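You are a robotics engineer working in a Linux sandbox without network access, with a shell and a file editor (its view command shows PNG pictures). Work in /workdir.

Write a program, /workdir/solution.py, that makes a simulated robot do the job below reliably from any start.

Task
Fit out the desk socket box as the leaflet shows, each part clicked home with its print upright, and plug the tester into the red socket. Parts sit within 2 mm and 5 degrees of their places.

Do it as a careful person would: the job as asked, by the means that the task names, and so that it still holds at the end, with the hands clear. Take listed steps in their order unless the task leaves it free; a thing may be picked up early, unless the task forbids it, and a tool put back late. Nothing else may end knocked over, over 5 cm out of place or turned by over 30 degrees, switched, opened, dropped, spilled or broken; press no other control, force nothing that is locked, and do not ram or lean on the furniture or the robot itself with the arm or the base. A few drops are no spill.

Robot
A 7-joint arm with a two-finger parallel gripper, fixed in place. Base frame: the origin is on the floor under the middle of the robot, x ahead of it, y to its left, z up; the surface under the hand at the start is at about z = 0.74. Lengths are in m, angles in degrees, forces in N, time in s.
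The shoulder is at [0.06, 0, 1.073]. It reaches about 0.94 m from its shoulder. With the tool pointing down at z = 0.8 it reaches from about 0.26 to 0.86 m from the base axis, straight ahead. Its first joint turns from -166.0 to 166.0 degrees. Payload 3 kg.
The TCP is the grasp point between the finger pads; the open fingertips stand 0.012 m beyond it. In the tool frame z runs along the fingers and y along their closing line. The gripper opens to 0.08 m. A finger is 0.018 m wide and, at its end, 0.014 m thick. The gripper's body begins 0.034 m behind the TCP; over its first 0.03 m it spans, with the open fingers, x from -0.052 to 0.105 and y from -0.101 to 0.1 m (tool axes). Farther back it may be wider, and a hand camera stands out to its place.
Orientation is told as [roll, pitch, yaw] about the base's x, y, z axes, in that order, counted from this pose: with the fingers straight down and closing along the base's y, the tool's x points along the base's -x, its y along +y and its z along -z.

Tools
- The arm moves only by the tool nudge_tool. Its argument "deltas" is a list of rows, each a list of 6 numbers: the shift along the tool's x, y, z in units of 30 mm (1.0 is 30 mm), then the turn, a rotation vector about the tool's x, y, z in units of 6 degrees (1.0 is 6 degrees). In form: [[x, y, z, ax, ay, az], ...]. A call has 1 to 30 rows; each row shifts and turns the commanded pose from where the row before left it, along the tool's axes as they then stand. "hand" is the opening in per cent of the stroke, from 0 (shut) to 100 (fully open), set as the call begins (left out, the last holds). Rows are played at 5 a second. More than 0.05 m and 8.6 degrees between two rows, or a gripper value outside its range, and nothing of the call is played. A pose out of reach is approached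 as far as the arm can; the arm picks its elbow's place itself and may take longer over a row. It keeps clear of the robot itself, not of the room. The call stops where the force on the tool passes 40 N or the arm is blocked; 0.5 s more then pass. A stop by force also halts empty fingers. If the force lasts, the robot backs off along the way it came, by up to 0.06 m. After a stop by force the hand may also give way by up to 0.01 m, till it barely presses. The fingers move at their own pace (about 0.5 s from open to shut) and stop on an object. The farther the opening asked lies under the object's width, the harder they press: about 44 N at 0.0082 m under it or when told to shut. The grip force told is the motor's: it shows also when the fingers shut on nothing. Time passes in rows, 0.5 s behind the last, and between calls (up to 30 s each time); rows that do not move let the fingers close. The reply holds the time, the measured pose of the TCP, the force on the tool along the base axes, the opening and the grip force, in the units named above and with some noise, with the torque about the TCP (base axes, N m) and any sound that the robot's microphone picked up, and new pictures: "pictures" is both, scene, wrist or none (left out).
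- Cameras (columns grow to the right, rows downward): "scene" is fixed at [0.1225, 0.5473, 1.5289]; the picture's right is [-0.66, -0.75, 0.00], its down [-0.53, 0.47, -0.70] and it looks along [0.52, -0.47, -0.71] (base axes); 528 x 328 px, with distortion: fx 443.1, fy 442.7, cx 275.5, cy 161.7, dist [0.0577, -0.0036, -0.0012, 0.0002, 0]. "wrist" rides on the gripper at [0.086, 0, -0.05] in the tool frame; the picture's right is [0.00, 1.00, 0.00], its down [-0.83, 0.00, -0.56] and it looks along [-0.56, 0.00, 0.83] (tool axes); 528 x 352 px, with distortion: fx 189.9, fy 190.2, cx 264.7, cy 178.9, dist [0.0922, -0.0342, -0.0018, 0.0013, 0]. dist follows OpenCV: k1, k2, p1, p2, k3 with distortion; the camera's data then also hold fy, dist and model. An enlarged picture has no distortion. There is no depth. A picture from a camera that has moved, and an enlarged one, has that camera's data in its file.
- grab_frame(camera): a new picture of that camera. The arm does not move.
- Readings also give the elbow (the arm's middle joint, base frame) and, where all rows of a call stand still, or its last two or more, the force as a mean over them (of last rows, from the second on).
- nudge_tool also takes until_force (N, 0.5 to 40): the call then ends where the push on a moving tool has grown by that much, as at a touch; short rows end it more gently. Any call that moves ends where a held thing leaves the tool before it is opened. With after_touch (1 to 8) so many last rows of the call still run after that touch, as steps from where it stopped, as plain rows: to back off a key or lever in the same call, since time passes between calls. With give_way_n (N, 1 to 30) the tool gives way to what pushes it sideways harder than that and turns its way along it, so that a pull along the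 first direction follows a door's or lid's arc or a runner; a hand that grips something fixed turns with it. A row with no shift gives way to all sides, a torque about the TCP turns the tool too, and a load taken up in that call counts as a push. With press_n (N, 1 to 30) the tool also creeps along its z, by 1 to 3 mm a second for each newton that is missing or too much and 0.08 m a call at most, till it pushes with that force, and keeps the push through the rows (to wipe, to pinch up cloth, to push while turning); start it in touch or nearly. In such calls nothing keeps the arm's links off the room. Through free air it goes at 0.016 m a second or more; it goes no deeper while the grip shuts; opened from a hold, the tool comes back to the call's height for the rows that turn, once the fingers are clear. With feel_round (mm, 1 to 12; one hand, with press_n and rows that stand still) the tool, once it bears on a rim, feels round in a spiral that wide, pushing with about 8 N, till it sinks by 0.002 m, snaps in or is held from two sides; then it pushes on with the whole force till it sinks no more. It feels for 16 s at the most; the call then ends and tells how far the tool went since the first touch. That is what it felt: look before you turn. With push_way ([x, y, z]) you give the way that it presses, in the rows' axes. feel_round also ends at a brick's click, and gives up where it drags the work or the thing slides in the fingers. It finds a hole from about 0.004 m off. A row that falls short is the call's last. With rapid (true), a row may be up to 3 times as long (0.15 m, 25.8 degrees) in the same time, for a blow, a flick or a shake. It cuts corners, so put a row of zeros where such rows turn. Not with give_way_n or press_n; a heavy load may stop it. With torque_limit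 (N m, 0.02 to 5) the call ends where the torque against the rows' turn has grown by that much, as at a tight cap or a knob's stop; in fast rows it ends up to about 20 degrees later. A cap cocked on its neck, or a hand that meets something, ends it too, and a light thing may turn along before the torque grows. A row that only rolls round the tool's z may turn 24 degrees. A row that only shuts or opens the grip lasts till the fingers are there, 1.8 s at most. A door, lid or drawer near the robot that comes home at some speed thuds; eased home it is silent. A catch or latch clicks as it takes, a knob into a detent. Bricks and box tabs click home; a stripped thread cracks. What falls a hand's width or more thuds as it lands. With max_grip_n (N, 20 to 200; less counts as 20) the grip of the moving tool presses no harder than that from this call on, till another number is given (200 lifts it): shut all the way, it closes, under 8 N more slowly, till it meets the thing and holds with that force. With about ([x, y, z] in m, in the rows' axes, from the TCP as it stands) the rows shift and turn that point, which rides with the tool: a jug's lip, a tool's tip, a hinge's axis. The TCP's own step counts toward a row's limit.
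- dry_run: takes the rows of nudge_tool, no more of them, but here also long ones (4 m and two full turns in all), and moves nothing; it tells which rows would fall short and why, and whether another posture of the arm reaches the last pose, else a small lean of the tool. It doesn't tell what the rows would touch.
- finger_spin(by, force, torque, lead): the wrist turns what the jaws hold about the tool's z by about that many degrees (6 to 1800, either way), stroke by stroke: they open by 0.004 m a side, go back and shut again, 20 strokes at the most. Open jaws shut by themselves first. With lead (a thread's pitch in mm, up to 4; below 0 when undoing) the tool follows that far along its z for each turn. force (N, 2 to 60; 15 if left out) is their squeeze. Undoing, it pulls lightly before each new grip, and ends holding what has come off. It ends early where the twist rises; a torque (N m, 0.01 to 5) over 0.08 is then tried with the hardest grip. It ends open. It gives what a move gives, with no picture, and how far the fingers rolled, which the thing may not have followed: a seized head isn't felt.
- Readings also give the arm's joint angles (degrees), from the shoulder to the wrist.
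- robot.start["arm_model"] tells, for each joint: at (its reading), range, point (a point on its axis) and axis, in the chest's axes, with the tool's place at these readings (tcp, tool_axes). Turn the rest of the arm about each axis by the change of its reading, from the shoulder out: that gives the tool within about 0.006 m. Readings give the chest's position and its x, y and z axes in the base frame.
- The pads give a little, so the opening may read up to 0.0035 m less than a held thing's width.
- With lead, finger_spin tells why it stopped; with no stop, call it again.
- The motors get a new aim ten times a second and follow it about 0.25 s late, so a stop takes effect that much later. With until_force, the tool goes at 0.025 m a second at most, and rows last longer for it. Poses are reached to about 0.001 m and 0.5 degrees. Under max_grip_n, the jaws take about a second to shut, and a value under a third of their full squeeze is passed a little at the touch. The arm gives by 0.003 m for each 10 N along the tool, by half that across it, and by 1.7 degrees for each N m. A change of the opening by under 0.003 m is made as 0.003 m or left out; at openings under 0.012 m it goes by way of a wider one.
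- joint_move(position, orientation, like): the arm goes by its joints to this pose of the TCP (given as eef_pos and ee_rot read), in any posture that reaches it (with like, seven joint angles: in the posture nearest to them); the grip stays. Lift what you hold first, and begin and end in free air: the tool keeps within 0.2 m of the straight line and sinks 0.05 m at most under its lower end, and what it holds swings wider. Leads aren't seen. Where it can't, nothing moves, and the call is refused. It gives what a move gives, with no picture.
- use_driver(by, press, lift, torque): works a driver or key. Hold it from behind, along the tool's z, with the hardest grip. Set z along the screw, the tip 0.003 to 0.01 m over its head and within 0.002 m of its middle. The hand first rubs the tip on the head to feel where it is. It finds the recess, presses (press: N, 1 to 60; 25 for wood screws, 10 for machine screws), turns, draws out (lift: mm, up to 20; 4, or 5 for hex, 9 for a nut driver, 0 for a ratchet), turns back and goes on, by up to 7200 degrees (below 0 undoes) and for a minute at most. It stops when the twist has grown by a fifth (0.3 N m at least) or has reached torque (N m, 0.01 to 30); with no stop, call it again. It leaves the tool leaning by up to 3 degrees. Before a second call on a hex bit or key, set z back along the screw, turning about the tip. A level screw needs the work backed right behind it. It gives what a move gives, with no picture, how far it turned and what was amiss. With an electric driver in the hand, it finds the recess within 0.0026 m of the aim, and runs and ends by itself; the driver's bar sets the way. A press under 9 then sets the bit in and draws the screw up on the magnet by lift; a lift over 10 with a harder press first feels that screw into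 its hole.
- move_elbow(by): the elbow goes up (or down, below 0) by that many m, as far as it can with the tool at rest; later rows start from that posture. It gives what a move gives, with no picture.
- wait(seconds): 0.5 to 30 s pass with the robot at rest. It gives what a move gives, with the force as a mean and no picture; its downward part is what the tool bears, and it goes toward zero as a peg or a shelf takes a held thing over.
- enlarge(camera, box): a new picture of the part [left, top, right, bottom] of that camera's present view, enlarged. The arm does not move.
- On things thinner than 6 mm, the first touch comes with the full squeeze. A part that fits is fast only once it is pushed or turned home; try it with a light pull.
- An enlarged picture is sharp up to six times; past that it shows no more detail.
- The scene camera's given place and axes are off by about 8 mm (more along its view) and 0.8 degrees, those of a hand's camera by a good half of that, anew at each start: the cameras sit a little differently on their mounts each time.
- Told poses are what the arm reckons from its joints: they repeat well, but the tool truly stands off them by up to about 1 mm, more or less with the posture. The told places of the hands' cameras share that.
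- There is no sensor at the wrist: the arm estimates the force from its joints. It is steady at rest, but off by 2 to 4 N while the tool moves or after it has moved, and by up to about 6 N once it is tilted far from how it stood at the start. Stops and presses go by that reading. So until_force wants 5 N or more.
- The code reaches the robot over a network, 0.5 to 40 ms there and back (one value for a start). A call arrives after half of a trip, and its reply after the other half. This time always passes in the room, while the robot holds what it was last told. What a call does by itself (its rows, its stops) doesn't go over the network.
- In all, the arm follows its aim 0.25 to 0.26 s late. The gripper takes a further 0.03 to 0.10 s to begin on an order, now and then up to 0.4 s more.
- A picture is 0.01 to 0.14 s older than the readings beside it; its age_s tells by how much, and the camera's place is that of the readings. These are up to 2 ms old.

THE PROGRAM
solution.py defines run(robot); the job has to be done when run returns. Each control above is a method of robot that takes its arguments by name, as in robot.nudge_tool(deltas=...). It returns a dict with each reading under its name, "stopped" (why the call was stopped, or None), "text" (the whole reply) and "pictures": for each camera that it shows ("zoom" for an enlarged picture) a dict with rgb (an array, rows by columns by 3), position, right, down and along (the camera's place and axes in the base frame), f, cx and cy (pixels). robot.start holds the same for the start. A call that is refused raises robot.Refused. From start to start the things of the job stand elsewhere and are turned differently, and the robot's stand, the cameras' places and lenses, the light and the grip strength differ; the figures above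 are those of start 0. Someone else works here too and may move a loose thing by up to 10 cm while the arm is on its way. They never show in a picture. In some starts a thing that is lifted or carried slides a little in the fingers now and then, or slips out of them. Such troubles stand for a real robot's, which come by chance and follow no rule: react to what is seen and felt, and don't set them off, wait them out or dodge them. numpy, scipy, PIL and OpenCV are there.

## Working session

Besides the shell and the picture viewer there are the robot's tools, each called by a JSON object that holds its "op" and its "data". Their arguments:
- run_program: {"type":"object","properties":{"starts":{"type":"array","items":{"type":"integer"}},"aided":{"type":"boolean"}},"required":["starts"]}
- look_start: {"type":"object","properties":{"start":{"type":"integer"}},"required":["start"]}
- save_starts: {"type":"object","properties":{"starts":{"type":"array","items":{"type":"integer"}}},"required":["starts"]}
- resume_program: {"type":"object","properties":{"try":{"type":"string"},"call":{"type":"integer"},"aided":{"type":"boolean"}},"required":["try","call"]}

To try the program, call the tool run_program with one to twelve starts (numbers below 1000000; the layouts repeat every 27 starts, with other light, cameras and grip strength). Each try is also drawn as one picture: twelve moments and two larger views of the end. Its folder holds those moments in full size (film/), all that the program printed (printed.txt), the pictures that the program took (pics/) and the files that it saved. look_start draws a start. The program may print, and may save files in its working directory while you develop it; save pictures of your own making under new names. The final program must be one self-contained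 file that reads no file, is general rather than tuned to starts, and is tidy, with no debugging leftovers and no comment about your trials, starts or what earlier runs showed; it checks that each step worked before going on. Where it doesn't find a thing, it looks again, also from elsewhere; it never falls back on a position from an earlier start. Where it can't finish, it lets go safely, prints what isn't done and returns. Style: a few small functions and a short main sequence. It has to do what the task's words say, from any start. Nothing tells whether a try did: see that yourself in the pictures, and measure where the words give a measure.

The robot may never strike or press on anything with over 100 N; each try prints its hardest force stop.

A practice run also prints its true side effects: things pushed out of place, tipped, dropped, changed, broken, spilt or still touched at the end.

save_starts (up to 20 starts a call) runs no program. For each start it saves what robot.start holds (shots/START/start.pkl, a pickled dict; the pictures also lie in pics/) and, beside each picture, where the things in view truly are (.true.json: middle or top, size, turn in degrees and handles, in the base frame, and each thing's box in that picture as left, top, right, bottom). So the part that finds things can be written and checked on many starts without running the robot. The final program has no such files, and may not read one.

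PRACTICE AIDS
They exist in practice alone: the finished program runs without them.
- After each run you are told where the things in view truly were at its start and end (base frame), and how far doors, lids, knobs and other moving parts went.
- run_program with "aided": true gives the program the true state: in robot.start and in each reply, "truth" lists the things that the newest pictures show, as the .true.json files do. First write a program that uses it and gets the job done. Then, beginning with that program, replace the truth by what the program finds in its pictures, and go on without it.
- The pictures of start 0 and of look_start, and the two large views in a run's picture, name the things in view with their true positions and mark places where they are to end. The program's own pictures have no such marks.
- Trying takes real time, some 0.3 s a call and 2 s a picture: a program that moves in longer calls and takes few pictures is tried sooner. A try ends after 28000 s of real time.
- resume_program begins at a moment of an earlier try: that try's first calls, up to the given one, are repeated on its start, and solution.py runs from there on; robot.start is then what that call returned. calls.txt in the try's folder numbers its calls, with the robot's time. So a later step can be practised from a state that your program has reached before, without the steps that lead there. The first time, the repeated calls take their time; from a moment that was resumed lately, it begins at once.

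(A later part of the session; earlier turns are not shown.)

```bash
cd /workdir; cat src/50_fit.py
```

```text
# ---------------------------------------------------------------- fitting models to pictures

def slack(shifts, turns, axes=np.eye(3)):
    """How firmly a fit holds to its first guess: the leeway in mm and degrees along these axes."""
    return np.kron(np.eye(2), axes.T) / np.r_[np.multiply(shifts, MM), np.radians(turns)][:, None]


FLAT = slack([30, 30, 0.5], [0.1, 0.1, 30])
FREE = slack([30, 30, 15], [20, 20, 30])
MOUNT = slack([4, 4, 4], [0.6, 0.6, 0.6])


def unhidden(origin, points, solids):
    """Which points are seen from origin past the solids, given as (pose, half size)."""
    back, halves = inverse(np.array([T for T, _ in solids])), np.array([half for _, half in solids])[:, None]
    start = carry(back, origin[None])
    way = carry(back, points) - start + 1e-9
    middle, spread = -start / way, halves / abs(way)
    enter, leave = (middle - spread).max(2), (middle + spread).min(2)
    return ~((enter < leave) & (enter < 1) & (leave > 0)).any(0)


def seen(view, thing, T, points):
    """Which of these points of the thing at T the view shows."""
    origin, reach = view.camera[:3, 3], np.linalg.norm(thing.corners, axis=1).max()
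    ray, solids = unit(T[:3, 3] - origin), [(T, np.maximum(thing.half - 2.2 * MM, 0))]
    for other, half in view.fingers + solids_of(view.eye.desk.things, thing):
        offset = other[:3, 3] - origin
        if offset @ offset - (offset @ ray) ** 2 < (reach + np.sqrt(half @ half)) ** 2:
            solids.append((other, half))
    return view.shows(points) & unhidden(origin, points, solids)


class Edges:
    """The points of a thing's edges that a view shows, and where the picture has edges near them."""

    def __init__(self, view, thing, T, place):
        self.view, T = view, T @ shift(place)
        points = carry(T, thing.edges[:, 0])
        normals = thing.edges[:, 2:] @ T[:3, :3].T
        facing = (normals * unit(view.camera[:3, 3] - points)[:, None]).sum(2)
        crease = (normals[:, 0] * normals[:, 1]).sum(1)
        drawn = (facing.min(1) < 0) | (crease < 0.5) | (crease > 0.999) & (facing[:, 0] > 0.2)
        self.model = thing.edges[(facing.max(1) > 0) & drawn & seen(view, thing, T, points)]
        self.model[:, 0] += place
        self.pixel = view.pixel_size(T[:3, 3])

    def drawn(self, T):
        """The points in the picture, with the directions along and across their edges."""
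        points = carry(T, self.model[:, 0])
        uv = self.view.project(points)
        along = unit(self.view.project(points + self.model[:, 1] @ T[:3, :3].T * MM) - uv)
        return uv, along, along[:, ::-1] * [-1, 1]

    def contrast(self, T, offsets, span):
        """For each offset of the thing, how much contrast lies across its edges."""
        step = self.drawn(T)[2] * max(span / self.pixel, 0.8)
        uv = self.view.project(carry(T, self.model[:, 0]) + offsets[:, None])
        jump = np.linalg.norm(sample(self.view.image, uv + step) - sample(self.view.image, uv - step), axis=2)
        return (jump / (jump + 25)).sum(1)

    def match(self, T, reach):
        view, (uv, along, self.across) = self.view, self.drawn(T)
        self.reach = max(reach / self.pixel, 2.0)
        steps = np.arange(-np.ceil(self.reach) - 2, self.reach + 2.1, 0.5 if self.reach < 8 else 1.0)
        lines = uv[:, None] + steps[:, None] * self.across[:, None]
        profile = sample(view.image, lines + np.array([-1.5, 0, 1.5])[:, None, None, None] * along[:, None]).mean(0)
        slope = np.linalg.norm(profile[:, 2:] - profile[:, :-2], axis=2) / (steps[2] - steps[0])
        before, peak, after = slope[:, :-2], slope[:, 1:-1], slope[:, 2:]
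        places = steps[2:-2] + (steps[1] - steps[0]) / 2 * (before - after) / np.minimum(before - 2 * peak + after, -1e-6)
        merit = ((peak >= after) & (peak > before) & (peak > 2.2)) * np.sqrt(np.minimum(peak, 25))
        merit *= np.exp(-(steps[2:-2] / self.reach) ** 2 * 1.5)
        self.found = merit.max(1) > 0
        self.offset = places[np.arange(len(uv)), merit.argmax(1)] * self.found
        self.target = uv + self.offset[:, None] * self.across

    def equations(self, T, tolerance):
        """Weighted misfits, and how they change with the thing's pose and the camera's."""
        camera, points = self.view.camera, carry(T, self.model[:, 0])
        q = carry(inverse(camera), points)
        misfit = ((self.target - self.view.pixels(q)) * self.across).sum(1)
        g = np.c_[self.across, -(self.across * q[:, :2]).sum(1) / q[:, 2]] * self.view.f / q[:, 2:]
        outer = g @ camera[:3, :3].T
        noise = max(np.hypot(0.4, 0.15 * MM / self.pixel), self.reach / 5) * tolerance
        weight = self.found / np.sqrt((noise ** 2 + misfit ** 2) * (1 + len(q) / 40))
        return np.c_[outer, np.cross(points - T[:3, 3], outer), -g, -np.cross(q, g), misfit] * weight[:, None]

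    def support(self, T):
        self.match(T, 0.8 * MM)
        return self.found / (1 + (self.offset / np.hypot(0.7, 0.5 * MM / self.pixel)) ** 4)


def edges_in(views, thing, T):
    """The edges that the views show of a thing at T, and of the parts that are fitted into it."""
    sets = [Edges(view, part, T, place) for view in views for part, place in [(thing, np.zeros(3)), *thing.fitted]]
    return [edges for edges in sets if len(edges.model)]


def improved(T, guess, stiffness, sets, eye=None, tolerance=1.0):
    """One least-squares step for a pose and, given the eye, for that eye's correction too."""
    count, rows = 6, [edges.equations(T, tolerance) for edges in sets]
    rows.append(np.c_[stiffness, np.zeros((6, 6)), -stiffness @ step_between(guess, T)])
    if eye:
        count = 12
        rows.append(np.c_[np.zeros((6, 6)), MOUNT, -MOUNT @ step_between(np.eye(4), eye.correction)])
    rows = np.vstack(rows)
    step = np.linalg.solve(rows[:, :count].T @ rows[:, :count], rows[:, :count].T @ rows[:, 12])
    if eye:
        eye.correction = eye.correction @ moved(np.eye(4), step[6:])
    return moved(T, step[:6])


def slide(thing, T, views, reach, axes=(X, Y)):
    """T, shifted along two axes by up to reach to where the thing's edges meet the most contrast."""
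    ticks = np.linspace(-reach, reach, 21)
    offsets = grid(ticks, ticks) @ axes
    contrast = sum(edges.contrast(T, offsets, reach / 12) for edges in edges_in(views, thing, T))
    return shift(offsets[np.argmax((contrast + 1) * (1 - 0.1 * (offsets ** 2).sum(1) / reach ** 2))]) @ T


def refine(thing, guess, views, stiffness, reach=3 * MM, start=None):
    """The pose near guess at which the thing's edges lie on the pictures' edges."""
    T = guess if start is None else start
    for k, radius in enumerate(np.geomspace(reach, MM, 5)):
        if k in (0, 2):
            sets = edges_in(views, thing, T)
        for edges in sets:
            edges.match(T, radius)
        for _ in range(3):
            T = improved(T, guess, stiffness, sets)
    return T


def calibrate(thing, views):
    """Correct the camera's mount so that all views agree on the thing's pose."""
    guess = T = thing.pose
    sets = []
    for view in views:
        alone = refine(thing, slide(thing, guess, [view], 8 * MM), [view], slack([30, 30, 3], [1, 1, 5]))
        for edges in edges_in([view], thing, alone):
            edges.match(alone, MM)
            sets.append(edges)
    for tolerance in np.geomspace(10, 1, 15):
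        T = improved(T, guess, slack([30, 30, 2], [0.1, 0.1, 30]), sets, views[0].eye, tolerance)
    thing.pose = T


def skin_match(thing, T, views):
    """From 0 to 1: how well the faces show the thing's colour and print, each in its own light."""
    total, weight = 0.0, 1e-9
    for view, (normal, points, colours) in itertools.product(views, thing.faces):
        normal, middle = T[:3, :3] @ normal, carry(T, normal[None] * thing.half)[0]
        facing, pixel = normal @ unit(view.camera[:3, 3] - middle), view.pixel_size(middle)
        if facing < 0.15:
            continue
        share = min(1, facing * (thing.spacing * MM / pixel) ** 2)
        points = carry(T, points[:int(len(points) * share) + 1])
        shown = np.flatnonzero(seen(view, thing, T, points))
        if len(shown) > 5:
            uv, colours = view.project(points[shown]), colours[shown]
            found, plain = sample(view.image, uv) * view.eye.balance, (colours == COLOURS[thing.colour]).all(1)
            lit = max(normal[2], 0) * (gap(T, view.tool)[0] > 0.035)
            light = np.clip(np.median(found.sum(1) / colours.sum(1)), 0.2 + 0.35 * lit, 1.6)
            error = np.log((found + 25) / (light * colours + 25))
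            error -= np.clip(np.median(error, axis=0), -0.4, 0.4)
            match = 1 / (1 + ((error - 0.6 * error.mean(1, keepdims=True)) ** 2).sum(1) / 0.2 ** 2)
            hue = sample(view.likeness(thing.colour), uv)[plain].mean() if plain.any() and lit > 0.7 else 0.8
            area = facing / share / pixel
            total, weight = total + area * match.sum() * (0.3 + 0.7 * hue), weight + area * len(shown)
    return total / weight


def in_sight(thing, view):
    """Whether the view shows enough of the thing's place to tell if it is there."""
    return sum(len(edges.model) for edges in edges_in([view], thing, thing.pose)) > len(thing.edges) / 4


def edge_match(thing, T, views):
    """From 0 to 1: the share of the thing's edges that the pictures bear out."""
    sets = edges_in(views, thing, T)
    return sum(edges.support(T).sum() for edges in sets) / (sum(len(edges.model) for edges in sets) + 3)


def quality(thing, T, views):
    """From 0 to 1: how well the thing at T explains the pictures."""
    return edge_match(thing, T, views) ** 0.5 * skin_match(thing, T, views) ** 0.5


def print_match(thing, T, views):
    """Above 0 if the views show the print as it would be at T, below 0 if they show that it is not there."""
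    _, points, colours = thing.faces[2]
    points, evidence = carry(T, points), []
    for view in views:
        facing, shown = T[:3, 2] @ unit(view.camera[:3, 3] - points.mean(0)), seen(view, thing, T, points)
        if facing > 0.15 and shown.mean() > 0.5:
            drawn, found = np.log(colours[shown] + 20), np.log(sample(view.image, view.project(points[shown])) + 5)
            drawn, found = drawn - drawn.mean(0), found - found.mean(0)
            correlation = (drawn * found).mean() / np.sqrt((drawn.var() + 1e-6) * (found.var() + 0.05 ** 2))
            evidence.append((correlation - 0.2) * min(1, facing / 0.5))
    return max(evidence, key=abs, default=0)


def better(*fits):
    """The best of some pairs of a quality and a pose."""
    return max(fits, key=lambda fit: fit[0], default=(0.0, None))


def best_of(thing, poses, views):
    return better(*((quality(thing, T, views), T) for T in poses))


def right_way_round(thing, T, views, stiffness=FLAT):
    """The quality and pose of the best among the attitudes that have about the same outline as T."""
    poses = [thing.resting(T @ Q, thing.foot(T)) for Q in thing.lookalikes]
    fits = [best_of(thing, [refine(thing, T, views, stiffness, 4 * MM)], views) for T in poses]
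    return max(fits, key=lambda fit: fit[0] * (1 + 0.7 * print_match(thing, fit[1], views)))


def colour_map(view, thing, places, floor, top):
    """How much each place seems covered by the thing, with its top at that height, and whether the view tells."""
    like = view.likeness(thing.colour)
    low, high = (np.c_[places, np.full(len(places), z)] for z in (floor, top))
    covered = 1 - 0.6 * sample(view.likeness('desk'), view.project(low))
    screens = view.fingers + solids_of(other for other in view.eye.desk.things if other.colour == 'paper')
    return sample(like, view.project(high)) * covered, view.shows(high, screens)


def footprint_kernel(thing, half, yaw, cell):
    count = int((np.hypot(*half[:2]) + 8 * MM) / cell)
    ticks = np.arange(-count, count + 1) * cell
    local = abs(grid(ticks, ticks) @ turn(Z, yaw)[:2, :2])
    outside = (local - half[:2]).max(1)
    inner = np.clip(0.5 - outside / cell, 0, 1)
    ring = (1 - inner) * (outside < 7 * MM)
    if any(mark.colour is None for mark in thing.marks):
        inner *= outside > -6 * MM
    return (inner / inner.sum() - ring / ring.sum()).reshape(len(ticks), -1).astype(np.float32)


def footprints(thing, views, centre, radius, floor, count):
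    """The likeliest poses of a thing that rests on the floor height, by its colour alone."""
    cell, yaws = (3 * MM, np.arange(0, 180, 2.5)) if thing.long else (2 * MM, np.arange(0, 180, 11.25))
    ticks = np.arange(-radius - thing.half.max(), radius + thing.half.max(), cell)
    places, peaks = grid(ticks, ticks) + centre[:2], []
    free = np.ones(len(places), bool)
    for T, half in views[0].eye.desk.obstacles(thing):
        free &= (abs(carry(inverse(T), np.c_[places, np.full(len(places), floor + 6 * MM)])) > half + 2 * MM).any(1)
    for attitude in {abs(Q[2, :3]).argmax(): Q for Q in thing.attitudes}.values():
        half = abs(attitude[:3, :3]) @ thing.half
        top = floor + 2 * half[2]
        maps = [colour_map(view, thing, places, floor, top) for view in views]
        filled = sum(like * shown for like, shown in maps) / np.maximum(sum(shown for _, shown in maps), 1)
        filled = (filled * free).reshape(len(ticks), -1).astype(np.float32)
        if not thing.long and thing.colour != 'black':
            filled = cv2.morphologyEx(filled, cv2.MORPH_CLOSE, cv2.getStructuringElement(cv2.MORPH_ELLIPSE, (11, 11)))
        scores = np.array([cv2.filter2D(filled, -1, footprint_kernel(thing, half, yaw, cell)).ravel() for yaw in yaws])
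        best = scores.max(0)
        for _ in range(count):
            k = best.argmax()
            peaks.append((best[k], shift([*places[k], floor + half[2]]) @ turn(Z, yaws[scores[:, k].argmax()]) @ attitude))
            best[np.linalg.norm(places - places[k], axis=1) < 0.02] = -1
    return [T for score, T in sorted(peaks, key=lambda peak: -peak[0])[:count] if score > 0.1]


def search(thing, views, centre, radius, floor):
    """The quality and pose of the thing, if it rests on the floor height within radius of centre."""
    fits = []
    for T in footprints(thing, views, centre, radius, floor, 3 if thing.long else 5):
        near = sorted(views, key=lambda view: view.pixel_size(T[:3, 3]) / (view.shows(thing.outline(T, 0)).mean() + 0.01))[:2]
        for start in [T, T @ turn(Z, 180)] if thing.long else [T]:
            start = slide(thing, start, near, (18 if thing.long else 6) * MM)
            fits.append((*best_of(thing, [refine(thing, start, near, FLAT)], near), near))
    fits.sort(key=lambda fit: -fit[0])
    return better(*(right_way_round(thing, T, near) for score, T, near in fits[:2] if score > 0.7 * fits[0][0]))


def leaning_pose(leaflet, box, view):
    """The quality and pose of the leaflet, which leans back from a line on the desk behind the box."""
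    x, y, yaw = grid(np.arange(-0.3, 0.3, 0.012), np.arange(0.1, 0.4, 0.008), np.arange(-24, 25, 3)).T
    feet = box.pose @ shift(np.c_[x, y, np.full(len(x), -box.half[2])]) @ turn(Z, yaw)
    poses, rim, score = feet @ turn(X, 60) @ shift(leaflet.half[1] * Y), leaflet.edges[::7, 0] * [1, 1, 0], 0
    for side in (-1, 1):
        points = carry(poses, rim * (1 + side * 7 * MM / leaflet.half))
        paper = sample(view.likeness('paper') - view.likeness('desk'), view.project(points))
        score -= side * (paper * view.shows(points, view.fingers)).sum(1)
    T = refine(leaflet, poses[score.argmax()], [view], FLAT, 10 * MM)
    return edge_match(leaflet, T, [view]), T
```

```bash
cd /workdir; cat src/70_plan.py src/80_cell.py
```

```text
# ---------------------------------------------------------------- planning a move of one part

PAD = grid(np.linspace(-7.5, 7.5, 5), [0], np.linspace(-6.5, 10.5, 6)) * MM
TILTS = (-40, -30, -20, -10, 0, 10, 20, 25, 30, 35, 40, 45, 50, 60)
Plan = collections.namedtuple('Plan', 'cost grip span opening goal skew', defaults=(None, 0))


class Goal(collections.namedtuple('Goal', 'seat host entry cost', defaults=(None, 0, 0))):
    """A pose for a part: on the desk, or in the frame of a host that it goes into by the depth entry."""

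    @property
    def pose(self):
        return self.host.pose @ self.seat if self.host else self.seat


def levelled(T):
    """The four quarter turns that bring a frame's z nearest to upright."""
    return QUARTER_TURNS[np.argsort(-(T @ QUARTER_TURNS)[:, 2, 2], kind='stable')[:4]]


def skewed(T, angle):
    return moved(T, np.r_[0, 0, 0, np.radians(angle) * Z])


def tilt_of(tool):
    return np.degrees(np.arctan2(tool[..., 2, 0], -tool[..., 2, 2]))


def grasps(thing, T, handle):
    """For each attitude of the hand to a thing at T, a plan with a choice of grips: tool poses in its frame."""
    for Q, tilt in itertools.product(levelled(T), TILTS):
        half, frame = handle.half @ abs(Q[:3, :3]), shift(handle.x * X) @ Q
        span, along = 2 * half[1], np.linspace(-1, 1, 7) * min(half[0] * 0.75, 15 * MM)
        places = grid(along, [0], half[2] + np.arange(-12, 8, 1.5) * MM)
        grips = shift(places) @ hand_turn(0, tilt)
        overlap = (np.clip((half - abs(carry(grips, PAD))) / (3 * MM) + 0.5, 0, 1)).prod(2).mean(1)
        fits = (overlap > 0.15) & ~thing.meets(carry(frame @ grips, BODY), 5 * MM)
        fits &= ~thing.meets(carry(frame @ grips, finger_points(span + handle.play)), 2 * MM)
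        costs = 2.5 * (1 - np.minimum(overlap / 0.8, 1)) ** 2 + (places[:, 0] / 0.025) ** 2 + (tilt / 60) ** 2
        costs += 3 * abs(Q[2, 1]) + abs(handle.skew) / 10 + abs(handle.x) / 0.06
        if fits.any() and span < 0.062:
            yield Plan(costs[fits], frame @ grips[fits], span, span + handle.play, skew=handle.skew)


def cheapest_first(picks):
    return sorted((pick for pick in picks if np.isfinite(pick.cost.min())), key=lambda pick: pick.cost.min())


class Planner:
    """Chooses how to take a part, and where to put it next."""

    def __init__(self, kinematics, desk):
        self.kinematics, self.desk, self.failures = kinematics, desk, []

    def strain(self, tool, thing):
        """The cost of the arm's posture at this tool pose and above it, and of having failed there before."""
        posture, low = self.kinematics.solve(tool)
        if posture is None:
            return np.inf
        above, high = self.kinematics.solve(raised(tool, 0.07), posture)
        room = self.desk.distances(self.kinematics.forward(posture[None])[1][0], thing).min() - ARM_RADIUS
        if above is None or abs(above - posture).max() > 50 or room < 0.008:
            return np.inf
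        failures = sum(np.less(gap(tool, failed), (0.02, 12)).all() for failed in self.failures)
        return (low + high) / 4 + np.exp(-room / 0.02) + 0.7 * failures ** 2

    def picks(self, thing, T, handle):
        """The ways to take the thing at T by a handle, cheapest first."""
        found, T = [], skewed(T, handle.skew)
        for pick in grasps(thing, T, handle):
            for opening, extra in ((pick.opening, 0), (pick.span + NARROW, 0.5)):
                total = pick.cost + extra + self.desk.crowding(T @ pick.grip, opening, thing)
                if total.min() < 4 or handle.skew:
                    break
            if np.isfinite(total.min()):
                strain = self.strain(T @ pick.grip[total.argmin()], thing)
                found.append(pick._replace(cost=total + strain, opening=opening))
        return cheapest_first(found)

    def best(self, thing, picks, goals, tilts=(-50, 60)):
        """The cheapest plan that takes the thing to one of the goals, or None."""
        best = Plan(np.inf, None, 0, 0)
        for pick, goal in sorted(itertools.product(picks, goals), key=lambda pair: pair[0].cost.min() + pair[1].cost):
            if pick.cost.min() + goal.cost >= best.cost:
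                break
            tools = goal.pose @ pick.grip
            if tilts[0] - 1 <= tilt_of(tools[0]) <= tilts[1] + 1 and abs(tools[0, 2, 1]) < 0.5:
                total = pick.cost + goal.cost + self.desk.crowding(tools, pick.span + NARROW, thing)
                k = total.argmin()
                if total[k] < best.cost:
                    plan = pick._replace(cost=total[k] + self.strain(tools[k], thing), grip=pick.grip[k], goal=goal)
                    best = plan if plan.cost < best.cost else best
        return best if best.goal else None

    def stands(self, thing, T, block):
        """Goals on the block at which the thing is a quarter turn nearer to upright. Pins go into its holes."""
        if T[2, 2] < -0.7:
            return [Goal(thing.resting(turn(Z, yaw) @ turn(axis, 90), block.half[2]), block)
                    for yaw in range(0, 360, 30) for axis in (X, Y)]
        return [Goal(raised(turn(Z, yaw), block.half[2] + thing.half[2]), block, thing.pins)
                for yaw in range(0, 360, 180 if thing.pins else 30)]

    def spots(self, thing, T):
        """Goals on bare desk, in easy reach, at which the thing rests on the same side as at T."""
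        side, goals = inverse(levelled(T)[0]), []
        radii, angles = grid(np.arange(0.42, 0.71, 0.04), np.arange(-60, 105, 4)).T
        places = self.kinematics.shoulder * [1, 1, 0] + radii[:, None] * turn(Z, angles)[:, :3, 0]
        half = abs(side[:3, :3]) @ thing.half
        patch = grid(*(np.linspace(-h - 0.025, h + 0.025, int(h / 0.004) + 9) for h in half[:2]), [0])
        for yaw in range(0, 360, 30):
            flat = shift(places + self.desk.height * Z) @ turn(Z, yaw)
            fits = (self.desk.bareness(carry(flat, patch)) > 0.2).all(1)
            if fits.any():
                room = self.desk.distances(carry(flat[fits], patch[::3]), thing)[1:].min((0, 2), initial=1)
                costs = 4 * np.exp(-room / 0.03) + 2 * np.linalg.norm(places[fits, :2] - T[:2, 3], axis=1)
                costs += ((radii[fits] - 0.58) / 0.1) ** 2
                goals += [Goal(thing.resting(flat[fits][k] @ side, self.desk.height), cost=costs[k])
                          for k in np.argsort(costs)[:3] if room[k] > 0]
        return goals

    def onward(self, thing, T, picks, homes, block):
        """A plan that fits the thing if it stands upright at T, or else turns it up on the block."""
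        if T[2, 2] > 0.7:
            return self.best(thing, picks, homes, (-10, 20))
        return self.best(thing, picks, self.stands(thing, T, block), (0 if thing.pins and T[2, 2] > -0.7 else -50, 60))

    def next_move(self, thing, homes, block):
        """The plan for the thing as it lies. Where it lies badly, it is first moved to a better spot."""
        picks = self.picks(thing, thing.pose, thing.handle)
        direct = self.onward(thing, thing.pose, picks, homes, block)
        if direct and direct.cost < 6:
            return direct
        for handle in thing.spare_handles if not picks or picks[0].cost.min() > 4 else ():
            picks = cheapest_first(picks + self.picks(thing, thing.pose, handle))
        spots = self.spots(thing, thing.pose)
        for _ in range(12):
            aside = self.best(thing, picks[:4], spots)
            if not aside:
                break
            then = self.onward(thing, aside.goal.pose, self.picks(thing, aside.goal.pose, thing.handle), homes, block)
            if then and then.cost < min(6.5, direct.cost - 1.5 if direct else np.inf):
                return aside
            spots = [spot for spot in spots if gap(spot.pose, aside.goal.pose)[1] > 1]
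        if not direct:
            raise Setback(f'there is no way to take the {thing.name}')
        return direct


# ---------------------------------------------------------------- getting about

class Cell:
    """The robot at its desk."""

    def __init__(self, robot):
        self.things = make_things()
        self.arm = Arm(robot)
        self.desk = Desk(self.things.values())
        self.eye = Eye(robot, self.arm, self.desk)
        self.kinematics = self.arm.kinematics
        self.planner = Planner(self.kinematics, self.desk)
        self.held, self.grip, self.origin = None, None, None
        self.fixed = [self.things['box'], self.things['leaflet']]
        scene = camera_pose(robot.start['pictures']['scene'])
        self.work_bearing = bearing(scene[:3, 3] - scene[:3, 2] * (scene[2, 3] - DESK_GUESS) / scene[2, 2]
                                    - self.kinematics.shoulder)

    def loose(self):
        return [thing for thing in self.things.values() if thing not in self.fixed and thing is not self.held]

    def hand_points(self):
        load = [carry(inverse(self.grip), self.held.corners)] if self.held else []
        return np.vstack([BODY, finger_points(self.arm.width), *load])

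    def room(self, postures):
        """The least distance of the arm, the hand and its load from anything, at each posture."""
        tools, balls = self.kinematics.forward(postures)
        return np.minimum(self.desk.distances(carry(tools, self.hand_points()), self.held).min((0, 2)),
                          self.desk.distances(balls, self.held).min((0, 2)) - ARM_RADIUS)

    def aloft(self, tool, height):
        return raised(tool, max(0, self.desk.height + height - carry(tool, self.hand_points())[:, 2].min()))

    def drawn_in(self, tool):
        angle = bearing(tool[:3, 3] - self.kinematics.shoulder)
        place = self.kinematics.shoulder * [1, 1, 0] + 0.5 * turn(Z, angle)[:3, 0] + (self.desk.height + 0.25) * Z
        return shift(place) @ hand_turn(bearing(tool[:3, 1]) - 90)


def swing_is_clear(cell, start, end):
    postures = np.linspace(start, end, 24)
    path = cell.kinematics.forward(postures)[0][:, :3, 3]
    stray = np.linalg.norm(path - np.linspace(path[0], path[-1], 24), axis=1).max()
    room = cell.room(postures)
    return stray < 0.19 and path[:, 2].min() > min(path[[0, -1], 2]) - 0.04 and room.min() > min(0.022, *room[[0, -1]] - MM)


def route(cell, target, detour, height):
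    """Poses and postures that lead from above the hand to above the target. None unless all is clear."""
    here, solve = cell.arm.aim, cell.kinematics.solve
    start, end = cell.aloft(here, height), cell.aloft(target, height)
    between = [[], [cell.drawn_in(moved(start, step_between(start, end) / 2))],
               [cell.drawn_in(start), cell.drawn_in(end)]][detour]
    postures = [solve(start, cell.arm.posture)[0], *(solve(T)[0] for T in between), solve(end, solve(target)[0])[0]]
    if not detour and postures[0] is None:
        start, postures[0] = here, cell.arm.posture
    if all(q is not None for q in postures) and all(swing_is_clear(cell, *pair) for pair in zip(postures, postures[1:])):
        return list(zip([start, *between, end], postures))
    return None


def reach(cell, target):
    """Up, across and down to the target. False if there is no way."""
    arm = cell.arm

    def straight(T, pace):
        return gap(arm.aim, T)[0] < MM or arm.glide(T, pace)

    for detour, height in itertools.product((0, 1, 2), (0.085, 0.12, 0.17)):
        way = route(cell, target, detour, height)
        if way:
            if straight(way[0][0], 0.025) and all(arm.swing(T, q) for T, q in way[1:]) and straight(target, 0.01):
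                return True
            require(not arm.stopped, f'the arm was stopped: {arm.stopped}')
    return False


def travel(cell, target):
    require(reach(cell, target), 'there is no clear way for the arm')


def reach_any(cell, tools, costs):
    """Go to the tool pose that costs least, counting the arm's strain and its way. False if none is in reach."""
    choices = []
    for tool, cost in zip(tools, costs):
        posture, strain = cell.kinematics.solve(tool) if np.isfinite(cost) else (None, cost)
        if posture is not None and cell.room(posture[None])[0] > 0.03:
            choices.append((cost + strain / 2 + abs(posture - cell.arm.posture).max() / 250, tool))
    return any(reach(cell, tool) for _, tool in sorted(choices, key=lambda choice: choice[0])[:4])
```

```bash
cd /workdir; cat src/85_find.py src/90_job.py
```

```text
# ---------------------------------------------------------------- finding things

DOUBTFUL, FOUND, SURE = 0.5, 0.6, 0.72
NEAR_BOX = ((-0.2, -0.045), (0, -0.045), (0.22, -0.045))
FAR_FROM_BOX = ((0.3, -0.2), (0.3, 0.08), (-0.25, 0.08), (-0.2, -0.2))


def overview(cell, point):
    """A picture of the desk round a point, from high up."""
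    angle = bearing(point - cell.kinematics.shoulder)
    yaws, tilts = grid([0, -20, 20], [17, 8, 26, -2, -15]).T
    tools = cell.eye.tool_pose(hand_turn(angle + yaws, tilts), point, 0.52)
    require(reach_any(cell, tools, abs(yaws) / 20 + abs(tilts - 17) / 9), 'a viewpoint is out of reach')
    return cell.eye.enlarge(cell.eye.size * [0.13, 0], cell.eye.size * [0.87, 0.74])


def look_round(cell, outline, distance, sides):
    """Pictures of these points, with the hand turned and tilted by about the angles of each side."""
    centre = outline.mean(0)
    for yaw, tilt in sides:
        yaws, tilts = grid([0, -15, 15, -30, 30], [0, 10, -10, -20]).T
        attitudes = hand_turn(bearing(centre - cell.kinematics.shoulder) + yaw + yaws, tilt + tilts)
        if reach_any(cell, cell.eye.tool_pose(attitudes, centre, distance), abs(yaws) / 15 + abs(tilts) / 10):
            yield cell.eye.look(outline)


def find_box(cell):
    """Find the box and the leaflet behind it. Gives the picture in which the box was found."""
    box, leaflet = cell.fixed
    for turned in (-7, -35, 20, -20, 5):
        point = cell.kinematics.shoulder * [1, 1, 0] + 0.62 * turn(Z, cell.work_bearing + turned)[:3, 0] + DESK_GUESS * Z
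        with setbacks_told():
            view = overview(cell, point)
            cell.eye.balance_on_desk(view)
            rough = search(box, [view], point, 0.35, DESK_GUESS)[1]
            require(rough is not None, 'the box is not in view')
            close = cell.eye.look(box.outline(rough, 0.04))
            score, T = search(box, [close], rough[:3, 3], 0.02, DESK_GUESS)
            require(score > FOUND, 'the box is not in view')
            box.pose = T
            score, T = leaning_pose(leaflet, box, view)
            require(score > 0.4, 'the leaflet is not in view')
            leaflet.pose = T
            return close
    raise Setback('the box and its leaflet were not found')


def measure_box(cell, first_view):
    """Look at the box from several sides, to learn its pose and how the camera sits on the hand."""
    box, views = cell.things['box'], [first_view]
    outline = box.outline(raised(box.pose, 0.005), 0.015)
    for view in look_round(cell, outline, 0.22, ((0, 25), (-90, 0), (0, -20), (90, 0))):
        views.append(view)
        calibrate(box, views)
    require(len(views) > 2, 'the box cannot be seen from near by')
    calibrate(box, views)
    cell.desk.settle_on(box)


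def find_loose(cell, things, views, centre, radius):
    """Give each of the things its pose, if the views show it on the desk. The surest is settled first."""
    for thing in things:
        thing.lose()
    fits = {thing: search(thing, views, centre, radius, cell.desk.height) for thing in things}
    for thing in sorted(things, key=lambda thing: -fits[thing][0]):
        score, T = fits[thing]
        if score > FOUND and cell.desk.distances(T[None, :3, 3])[1:].min(initial=1) < 4 * MM:
            score, T = search(thing, views, centre, radius, cell.desk.height)
        thing.pose = T if score > FOUND else None
    for view in views:
        cell.desk.note(view)


def survey(cell, places):
    """Look for all that is missing, from above these places round the box. Gives the pictures."""
    views = []
    for point in carry(cell.desk.frame, np.c_[places, np.zeros(len(places))]):
        with setbacks_told():
            views.append(overview(cell, point))
    require(views, 'the desk cannot be looked over')
    find_loose(cell, [thing for thing in cell.loose() if thing.pose is None], views, cell.desk.frame[:3, 3], 0.55)
    cell.desk.find_walls()
    return views


def hunt(cell, thing, place):
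    """Look for a thing round a place, from three sides. It may lie on top of others, or lean on them."""
    centre, radius = np.r_[place[:2], cell.desk.height + 0.02], 0.12 + thing.half.max()
    views = list(look_round(cell, centre + SIGNS * [radius, radius, 0.02], 0.3, ((0, 10), (100, -10), (-100, -10))))
    if views:
        score, T = search(thing, views, centre, radius, cell.desk.height)
        if score < SURE and len(views) > 1:
            score, T = better((score, T), tumbled(thing, views, centre, radius))
        thing.pose = T if score > DOUBTFUL else None


def hiding_places(cell, thing):
    """Where a missing thing was last, where pictures of the whole desk hint at it, and on top of the box."""
    if thing.last_place is not None:
        yield thing.last_place
    for places in (NEAR_BOX, FAR_FROM_BOX):
        views = survey(cell, places)
        if thing.pose is not None:
            return
        for T in footprints(thing, views, cell.desk.frame[:3, 3], 0.55, cell.desk.height, 2):
            yield T[:3, 3]
    yield from carry(cell.desk.frame, np.outer([-0.08, 0.08], X))


def recheck(cell, centre):
    """Find anew those loose things round the centre that are no longer where they were."""
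    view, gone = cell.eye.look(centre + SIGNS * [0.12, 0.12, 0.01]), []
    for thing in cell.loose():
        T = thing.pose
        if T is not None and np.linalg.norm(T[:3, 3] - centre) < 0.08 + thing.half.max():
            if in_sight(thing, view) and quality(thing, refine(thing, T, [view], FLAT), [view]) < DOUBTFUL - 0.1:
                gone.append(thing)
    find_loose(cell, gone, [view], centre, 0.2)


def faces_shown(cell, thing, poses, cameras):
    """For each camera place, whether it sees the print of the thing in each of these poses."""
    normals, prints = poses[:, :3, 2], carry(poses, (thing.half[2] + MM) * Z[None])[:, 0]
    others = solids_of(cell.things.values(), thing)
    return np.array([((unit(camera - prints) * normals).sum(1) > 0.35) & unhidden(camera, prints, others)
                     for camera in cameras]).reshape(-1, len(poses))


def next_viewpoint(cell, thing, views, unsure):
    """Go where faces are seen that may bear the print, or, if unsure, to a new side. False if none is needed."""
    centre, before = thing.pose[:3, 3], np.reshape([view.camera[:3, 3] for view in views], (-1, 3))
    poses = np.array([thing.pose, *(thing.pose @ Q for Q in thing.lookalikes)])
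    unseen = ~faces_shown(cell, thing, poses, before).any(0)
    if not (unsure or unseen[0]):
        return False
    yaws, tilts = grid(np.arange(0, 360, 20), [-28, -14, 0, 15]).T
    tools = cell.eye.tool_pose(hand_turn(yaws, tilts), centre, 0.17 + thing.half.max())
    cameras, others = (tools @ cell.eye.mount)[:, :3, 3], solids_of(cell.things.values(), thing)
    news = faces_shown(cell, thing, poses, cameras) & unseen
    clear = np.array([unhidden(camera, thing.outline(thing.pose, -2 * MM), others).mean() for camera in cameras])
    repeated = (unit(cameras - centre) @ unit(before - centre).T).max(1, initial=0.7)
    costs = 4 * (1 - clear) + 10 * repeated - 2 * news[:, 0] - 3 * news.sum(1) / max(unseen.sum(), 1) + abs(tilts) / 30
    return reach_any(cell, tools, np.where(news.any(1) | unsure, costs, np.inf))


def inspect(cell, thing):
    """Look at a thing from close by, until it is clear how it lies and which face bears its print."""
    views, score = [], 0
    while len(views) < 5 and next_viewpoint(cell, thing, views, score < SURE and len(views) < 3):
        if not views:
            recheck(cell, thing.pose[:3, 3])
            require(thing.pose is not None, f'the {thing.name} is no longer where it was')
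        views.append(cell.eye.look(thing.outline(thing.pose, 0.015)))
        score, T = right_way_round(thing, refine(thing, slide(thing, thing.pose, views, 6 * MM), views, FLAT), views)
        if score < SURE and len(views) > 1:
            score, T = better((score, T), tumbled(thing, views, thing.pose[:3, 3], 0.02))
        thing.pose = T
    if score < DOUBTFUL:
        thing.lose()
        raise Setback(f'the {thing.name} is not where it seemed to be')


def locate(cell, thing):
    """Know the thing's pose, wherever it has got to."""
    places = hiding_places(cell, thing)
    while True:
        if thing.pose is not None:
            with setbacks_told():
                return inspect(cell, thing)
            thing.lose()
        place = next(places, None)
        if place is not None:
            hunt(cell, thing, place)
        require(place is not None or thing.pose is not None, f'the {thing.name} is not to be seen')




# ---------------------------------------------------------------- taking and fitting parts

Seat = collections.namedtuple('Seat', 'host place entry')
SEATS = {name: Seat('box', (x, 0, 13), 28) for name, (x, _) in BAYS.items()}
SEATS.update({name: Seat('data', (*hole, 18), 18.2) for name, hole in JACK_HOLES.items()})
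SEATS.update(bezel=Seat('box', (0, 0, 26), 14), tester=Seat('red', (0, 0, 39.3), PIN_LENGTH))
STEPS = (('red', 'white', 'data', 'charger', 'switch'), ('yellow', 'blue'), ('bezel',), ('tester',))
HOVER = 12 * MM
PUSHES = ((13 * MM, 30), (24 * MM, 36))


def close_up(cell, thing):
    return cell.eye.look(thing.outline(thing.pose, 0.008))


def measure(thing, view, leeway):
    """The quality and pose of a thing, from a picture of where it should be."""
    start = slide(thing, thing.pose, [view], 3 * MM)
    return best_of(thing, [refine(thing, thing.pose, [view], leeway, start=start)], [view])


def check_place(cell, thing):
    """Take a thing's exact place, unless it is hidden. A loose thing has to be where it was."""
    view, loose = close_up(cell, thing), thing in cell.loose()
    if in_sight(thing, view):
        leeway = slack([5, 5, 1], [0.3, 0.3, 5]) if loose else slack([2, 2, 1], [0.1, 0.1, 0.3 if thing.long else 1])
        score, T = measure(thing, view, leeway)
        if loose and score < DOUBTFUL:
            thing.lose()
            raise Setback(f'the {thing.name} is not where it was')
        thing.pose = T


def check_hold(cell):
    """Measure how the held thing sits between the fingers. It can slide and turn along the pads only."""
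    thing, tool = cell.held, cell.arm.tool
    thing.pose, axes = tool @ inverse(cell.grip), tool[:3, :3]
    views = [close_up(cell, thing)]

    def fitted(angles, play):
        starts = [slide(thing, tool @ turn(Y, angle) @ inverse(cell.grip), views, 8 * MM, axes.T[::2]) for angle in angles]
        leeway = slack([5, 0.5, 5], [0.5, play, 0.5], axes)
        return best_of(thing, [refine(thing, T, views, leeway) for T in starts + [thing.pose]], views)

    score, T = fitted([0], 1)
    if score < SURE:
        turned = fitted([0, -7, 7, -15, 15, -25, 25], 10)
        score, T = turned if turned[0] > score + 0.1 else (score, T)
    require(score > DOUBTFUL, f'the {thing.name} is not in the fingers as it was taken')
    require(thing.long or print_match(thing, T @ turn(Z, 180), views) < print_match(thing, T, views) + 0.05,
            f'the {thing.name} is the other way round')
    thing.pose, cell.grip = T, inverse(T) @ tool


def check_home(cell, thing):
    """The part has to be seen where it is believed to be."""
    score, T = measure(thing, close_up(cell, thing), slack([3, 3, 5], [3, 3, 3]))
    require(score > DOUBTFUL and np.less(gap(T, thing.pose), (2.5 * MM, 5)).all(), f'the {thing.name} does not look home')


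def over(goal, grip, height):
    """The tool's pose that holds a thing so high above the rim of its goal."""
    return raised(goal.pose, goal.entry + height) @ grip


def take(cell, thing, plan):
    """Shut the fingers on the thing and lift it a little. False if it is fast."""
    arm, tool = cell.arm, skewed(thing.pose, plan.skew) @ plan.grip
    up = unit(Z - tool[2, 1] * tool[:3, 1])
    arm.grip(plan.opening)
    travel(cell, shift(0.05 * up) @ tool)
    check_place(cell, thing)
    place = skewed(thing.pose, plan.skew)
    tool = place @ plan.grip
    arm.settle(shift(0.04 * up) @ tool)
    if not arm.sink(0.04, 8, 4 * MM, up):
        require(gap(arm.tool, tool)[0] < 2.5 * MM, f'the fingers met something on the way to the {thing.name}')
        arm.glide(raised(arm.tool, 0.5 * MM))
    arm.grip(0)
    require(abs(arm.width - plan.span + MM) < 4 * MM, f'the fingers missed the {thing.name}')
    cell.held, cell.origin, arm.clicked = thing, place, False
    cell.grip = plan.grip @ shift(carry(inverse(tool), arm.tool[None, :3, 3])[0] * [1, 0, 1])
    came_up = arm.sink(-0.03, 12, 5 * MM)
    require(came_up or arm.tool[2, 3] < tool[2, 3] + 5 * MM, f'the {thing.name} did not come up with the hand')
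    return came_up


def let_go(cell, T=None):
    """Take the load off, open the fingers a little and rise. What they held is then expected at T."""
    arm = cell.arm
    arm.glide(arm.tool)
    if cell.held:
        cell.held.pose, cell.held = T, None
    arm.grip(arm.width + 0.01)
    arm.glide(raised(arm.aim, 0.04), 0.01)


def feel_way_in(arm, rim):
    """Rub the held part in widening circles on the rim that it has met. True once it has slipped in."""
    touch = arm.tool[2, 3] - rim[2, 3]
    for radius in (1, 1.8, 2.6) if touch < 2 * MM else ():
        arm.wiggle(raised(rim, touch - 4.5 * MM), radius * MM)
        if arm.tool[2, 3] - rim[2, 3] < touch - 2.3 * MM:
            return arm.glide(arm.tool)
    return False


def line_up(cell, goal):
    """Bring the held thing over its goal by eye, and past the rim if there is one. Gives the way left to go."""
    arm = cell.arm
    for _ in range(3):
        travel(cell, over(goal, cell.grip, HOVER))
        check_hold(cell)
        if goal.host in cell.loose():
            check_place(cell, goal.host)
        arm.settle(over(goal, cell.grip, 2.5 * MM))
        if not goal.entry or arm.sink(8.5 * MM, 6) or feel_way_in(arm, over(goal, cell.grip, 0)):
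            return arm.tool[2, 3] - (goal.pose @ cell.grip)[2, 3]
    raise Setback(f'the {cell.held.name} does not go into the {goal.host.name}')


def set_down(cell, goal):
    arm = cell.arm
    arm.sink(line_up(cell, goal) + 7 * MM, 5)
    require(abs(arm.tool[2, 3] - (goal.pose @ cell.grip)[2, 3]) < 4.5 * MM, f'the {cell.held.name} finds no footing')
    let_go(cell, goal.pose)


def push_home(cell, home, way):
    """Push the held part this way into its host, and harder unless it clicks. Then let go."""
    arm = cell.arm
    for overshoot, force in PUSHES:
        arm.sink(way + overshoot, force)
        if arm.clicked:
            break
        arm.glide(arm.tool)
        way = 0
    let_go(cell, home.pose)


def recover(cell):
    """After a setback, get the hand free. What it still holds goes back to where it came from."""
    arm = cell.arm
    for _ in range(3):
        if cell.held:
            arm.grip(0)
            cell.held.pose = arm.tool @ inverse(cell.grip)
            if arm.width < 5 * MM:
                cell.held.lose()
                cell.held = None
        with setbacks_told():
            if cell.held and gap(cell.held.pose, cell.origin)[0] > 5 * MM:
                travel(cell, raised(cell.origin @ cell.grip, 0.025))
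                arm.sink(0.04, 5)
            return let_go(cell, cell.origin)
    arm.sink(arm.tool[2, 3] - cell.desk.height, 5)
    let_go(cell)


def prepare(cell, thing, homes):
    """Find the part and plan its next move: aside, onto the block, or into its home."""
    block = cell.things['block']
    if block.pose is None:
        locate(cell, block)
    locate(cell, thing)
    return cell.planner.next_move(thing, homes, block)


def carry_out(cell, thing, plan, home):
    """Make the planned move. True if that has brought the part home."""
    goal = plan.goal
    if goal.entry:
        # Seen from where the hand will bring the part, the small errors of arm and camera cancel.
        travel(cell, over(goal, plan.grip, HOVER))
        check_place(cell, goal.host)
    if not take(cell, thing, plan):
        require(gap(cell.origin, home.pose)[0] < 3 * MM, f'the {thing.name} is stuck')
        push_home(cell, home, 0)
        return True
    if goal.host is not home.host:
        set_down(cell, goal)
        return False
    push_home(cell, home, line_up(cell, goal))
    require(cell.arm.clicked, f'the {thing.name} did not click')
    check_home(cell, thing)
    return True


def fit(cell, name):
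    """Bring one part from where it lies to its place. False if that has not worked yet."""
    thing, seat = cell.things[name], SEATS[name]
    host, place = cell.things[seat.host], np.array(seat.place) * MM
    homes = [Goal(shift(place) @ turn(Z, yaw), host, seat.entry * MM) for yaw in (0, 180)[:1 + thing.dark_foot]]
    for _ in range(8):
        plan = None
        try:
            plan = prepare(cell, thing, homes)
            pick = skewed(thing.pose, plan.skew) @ plan.grip
            if carry_out(cell, thing, plan, homes[0]):
                host.fitted.append((thing, place))
                cell.fixed.append(thing)
                return True
        except Setback as setback:
            print(f'Setback: {setback}.')
            recover(cell)
            if plan is None:
                break
            cell.planner.failures += [pick, plan.goal.pose @ plan.grip]
    return False


def do_step(cell, names):
    """Fit the parts of one step of the leaflet. One that fails is tried again after the others."""
    for _ in range(4):
        names = [name for name in names if not fit(cell, name)]
    require(not names, 'a step of the leaflet cannot be finished')


def run(robot):
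    cell = Cell(robot)
    with setbacks_told():
        measure_box(cell, find_box(cell))
        survey(cell, NEAR_BOX)
        for names in STEPS:
            do_step(cell, names)
    cell.arm.glide(cell.aloft(cell.arm.aim, 0.15), 0.02)
    undone = [cell.things[name].name for names in STEPS for name in names if cell.things[name] not in cell.fixed]
    print(f'Not fitted: {", ".join(undone)}.' if undone else 'All parts are home, and the tester is plugged in.')
```

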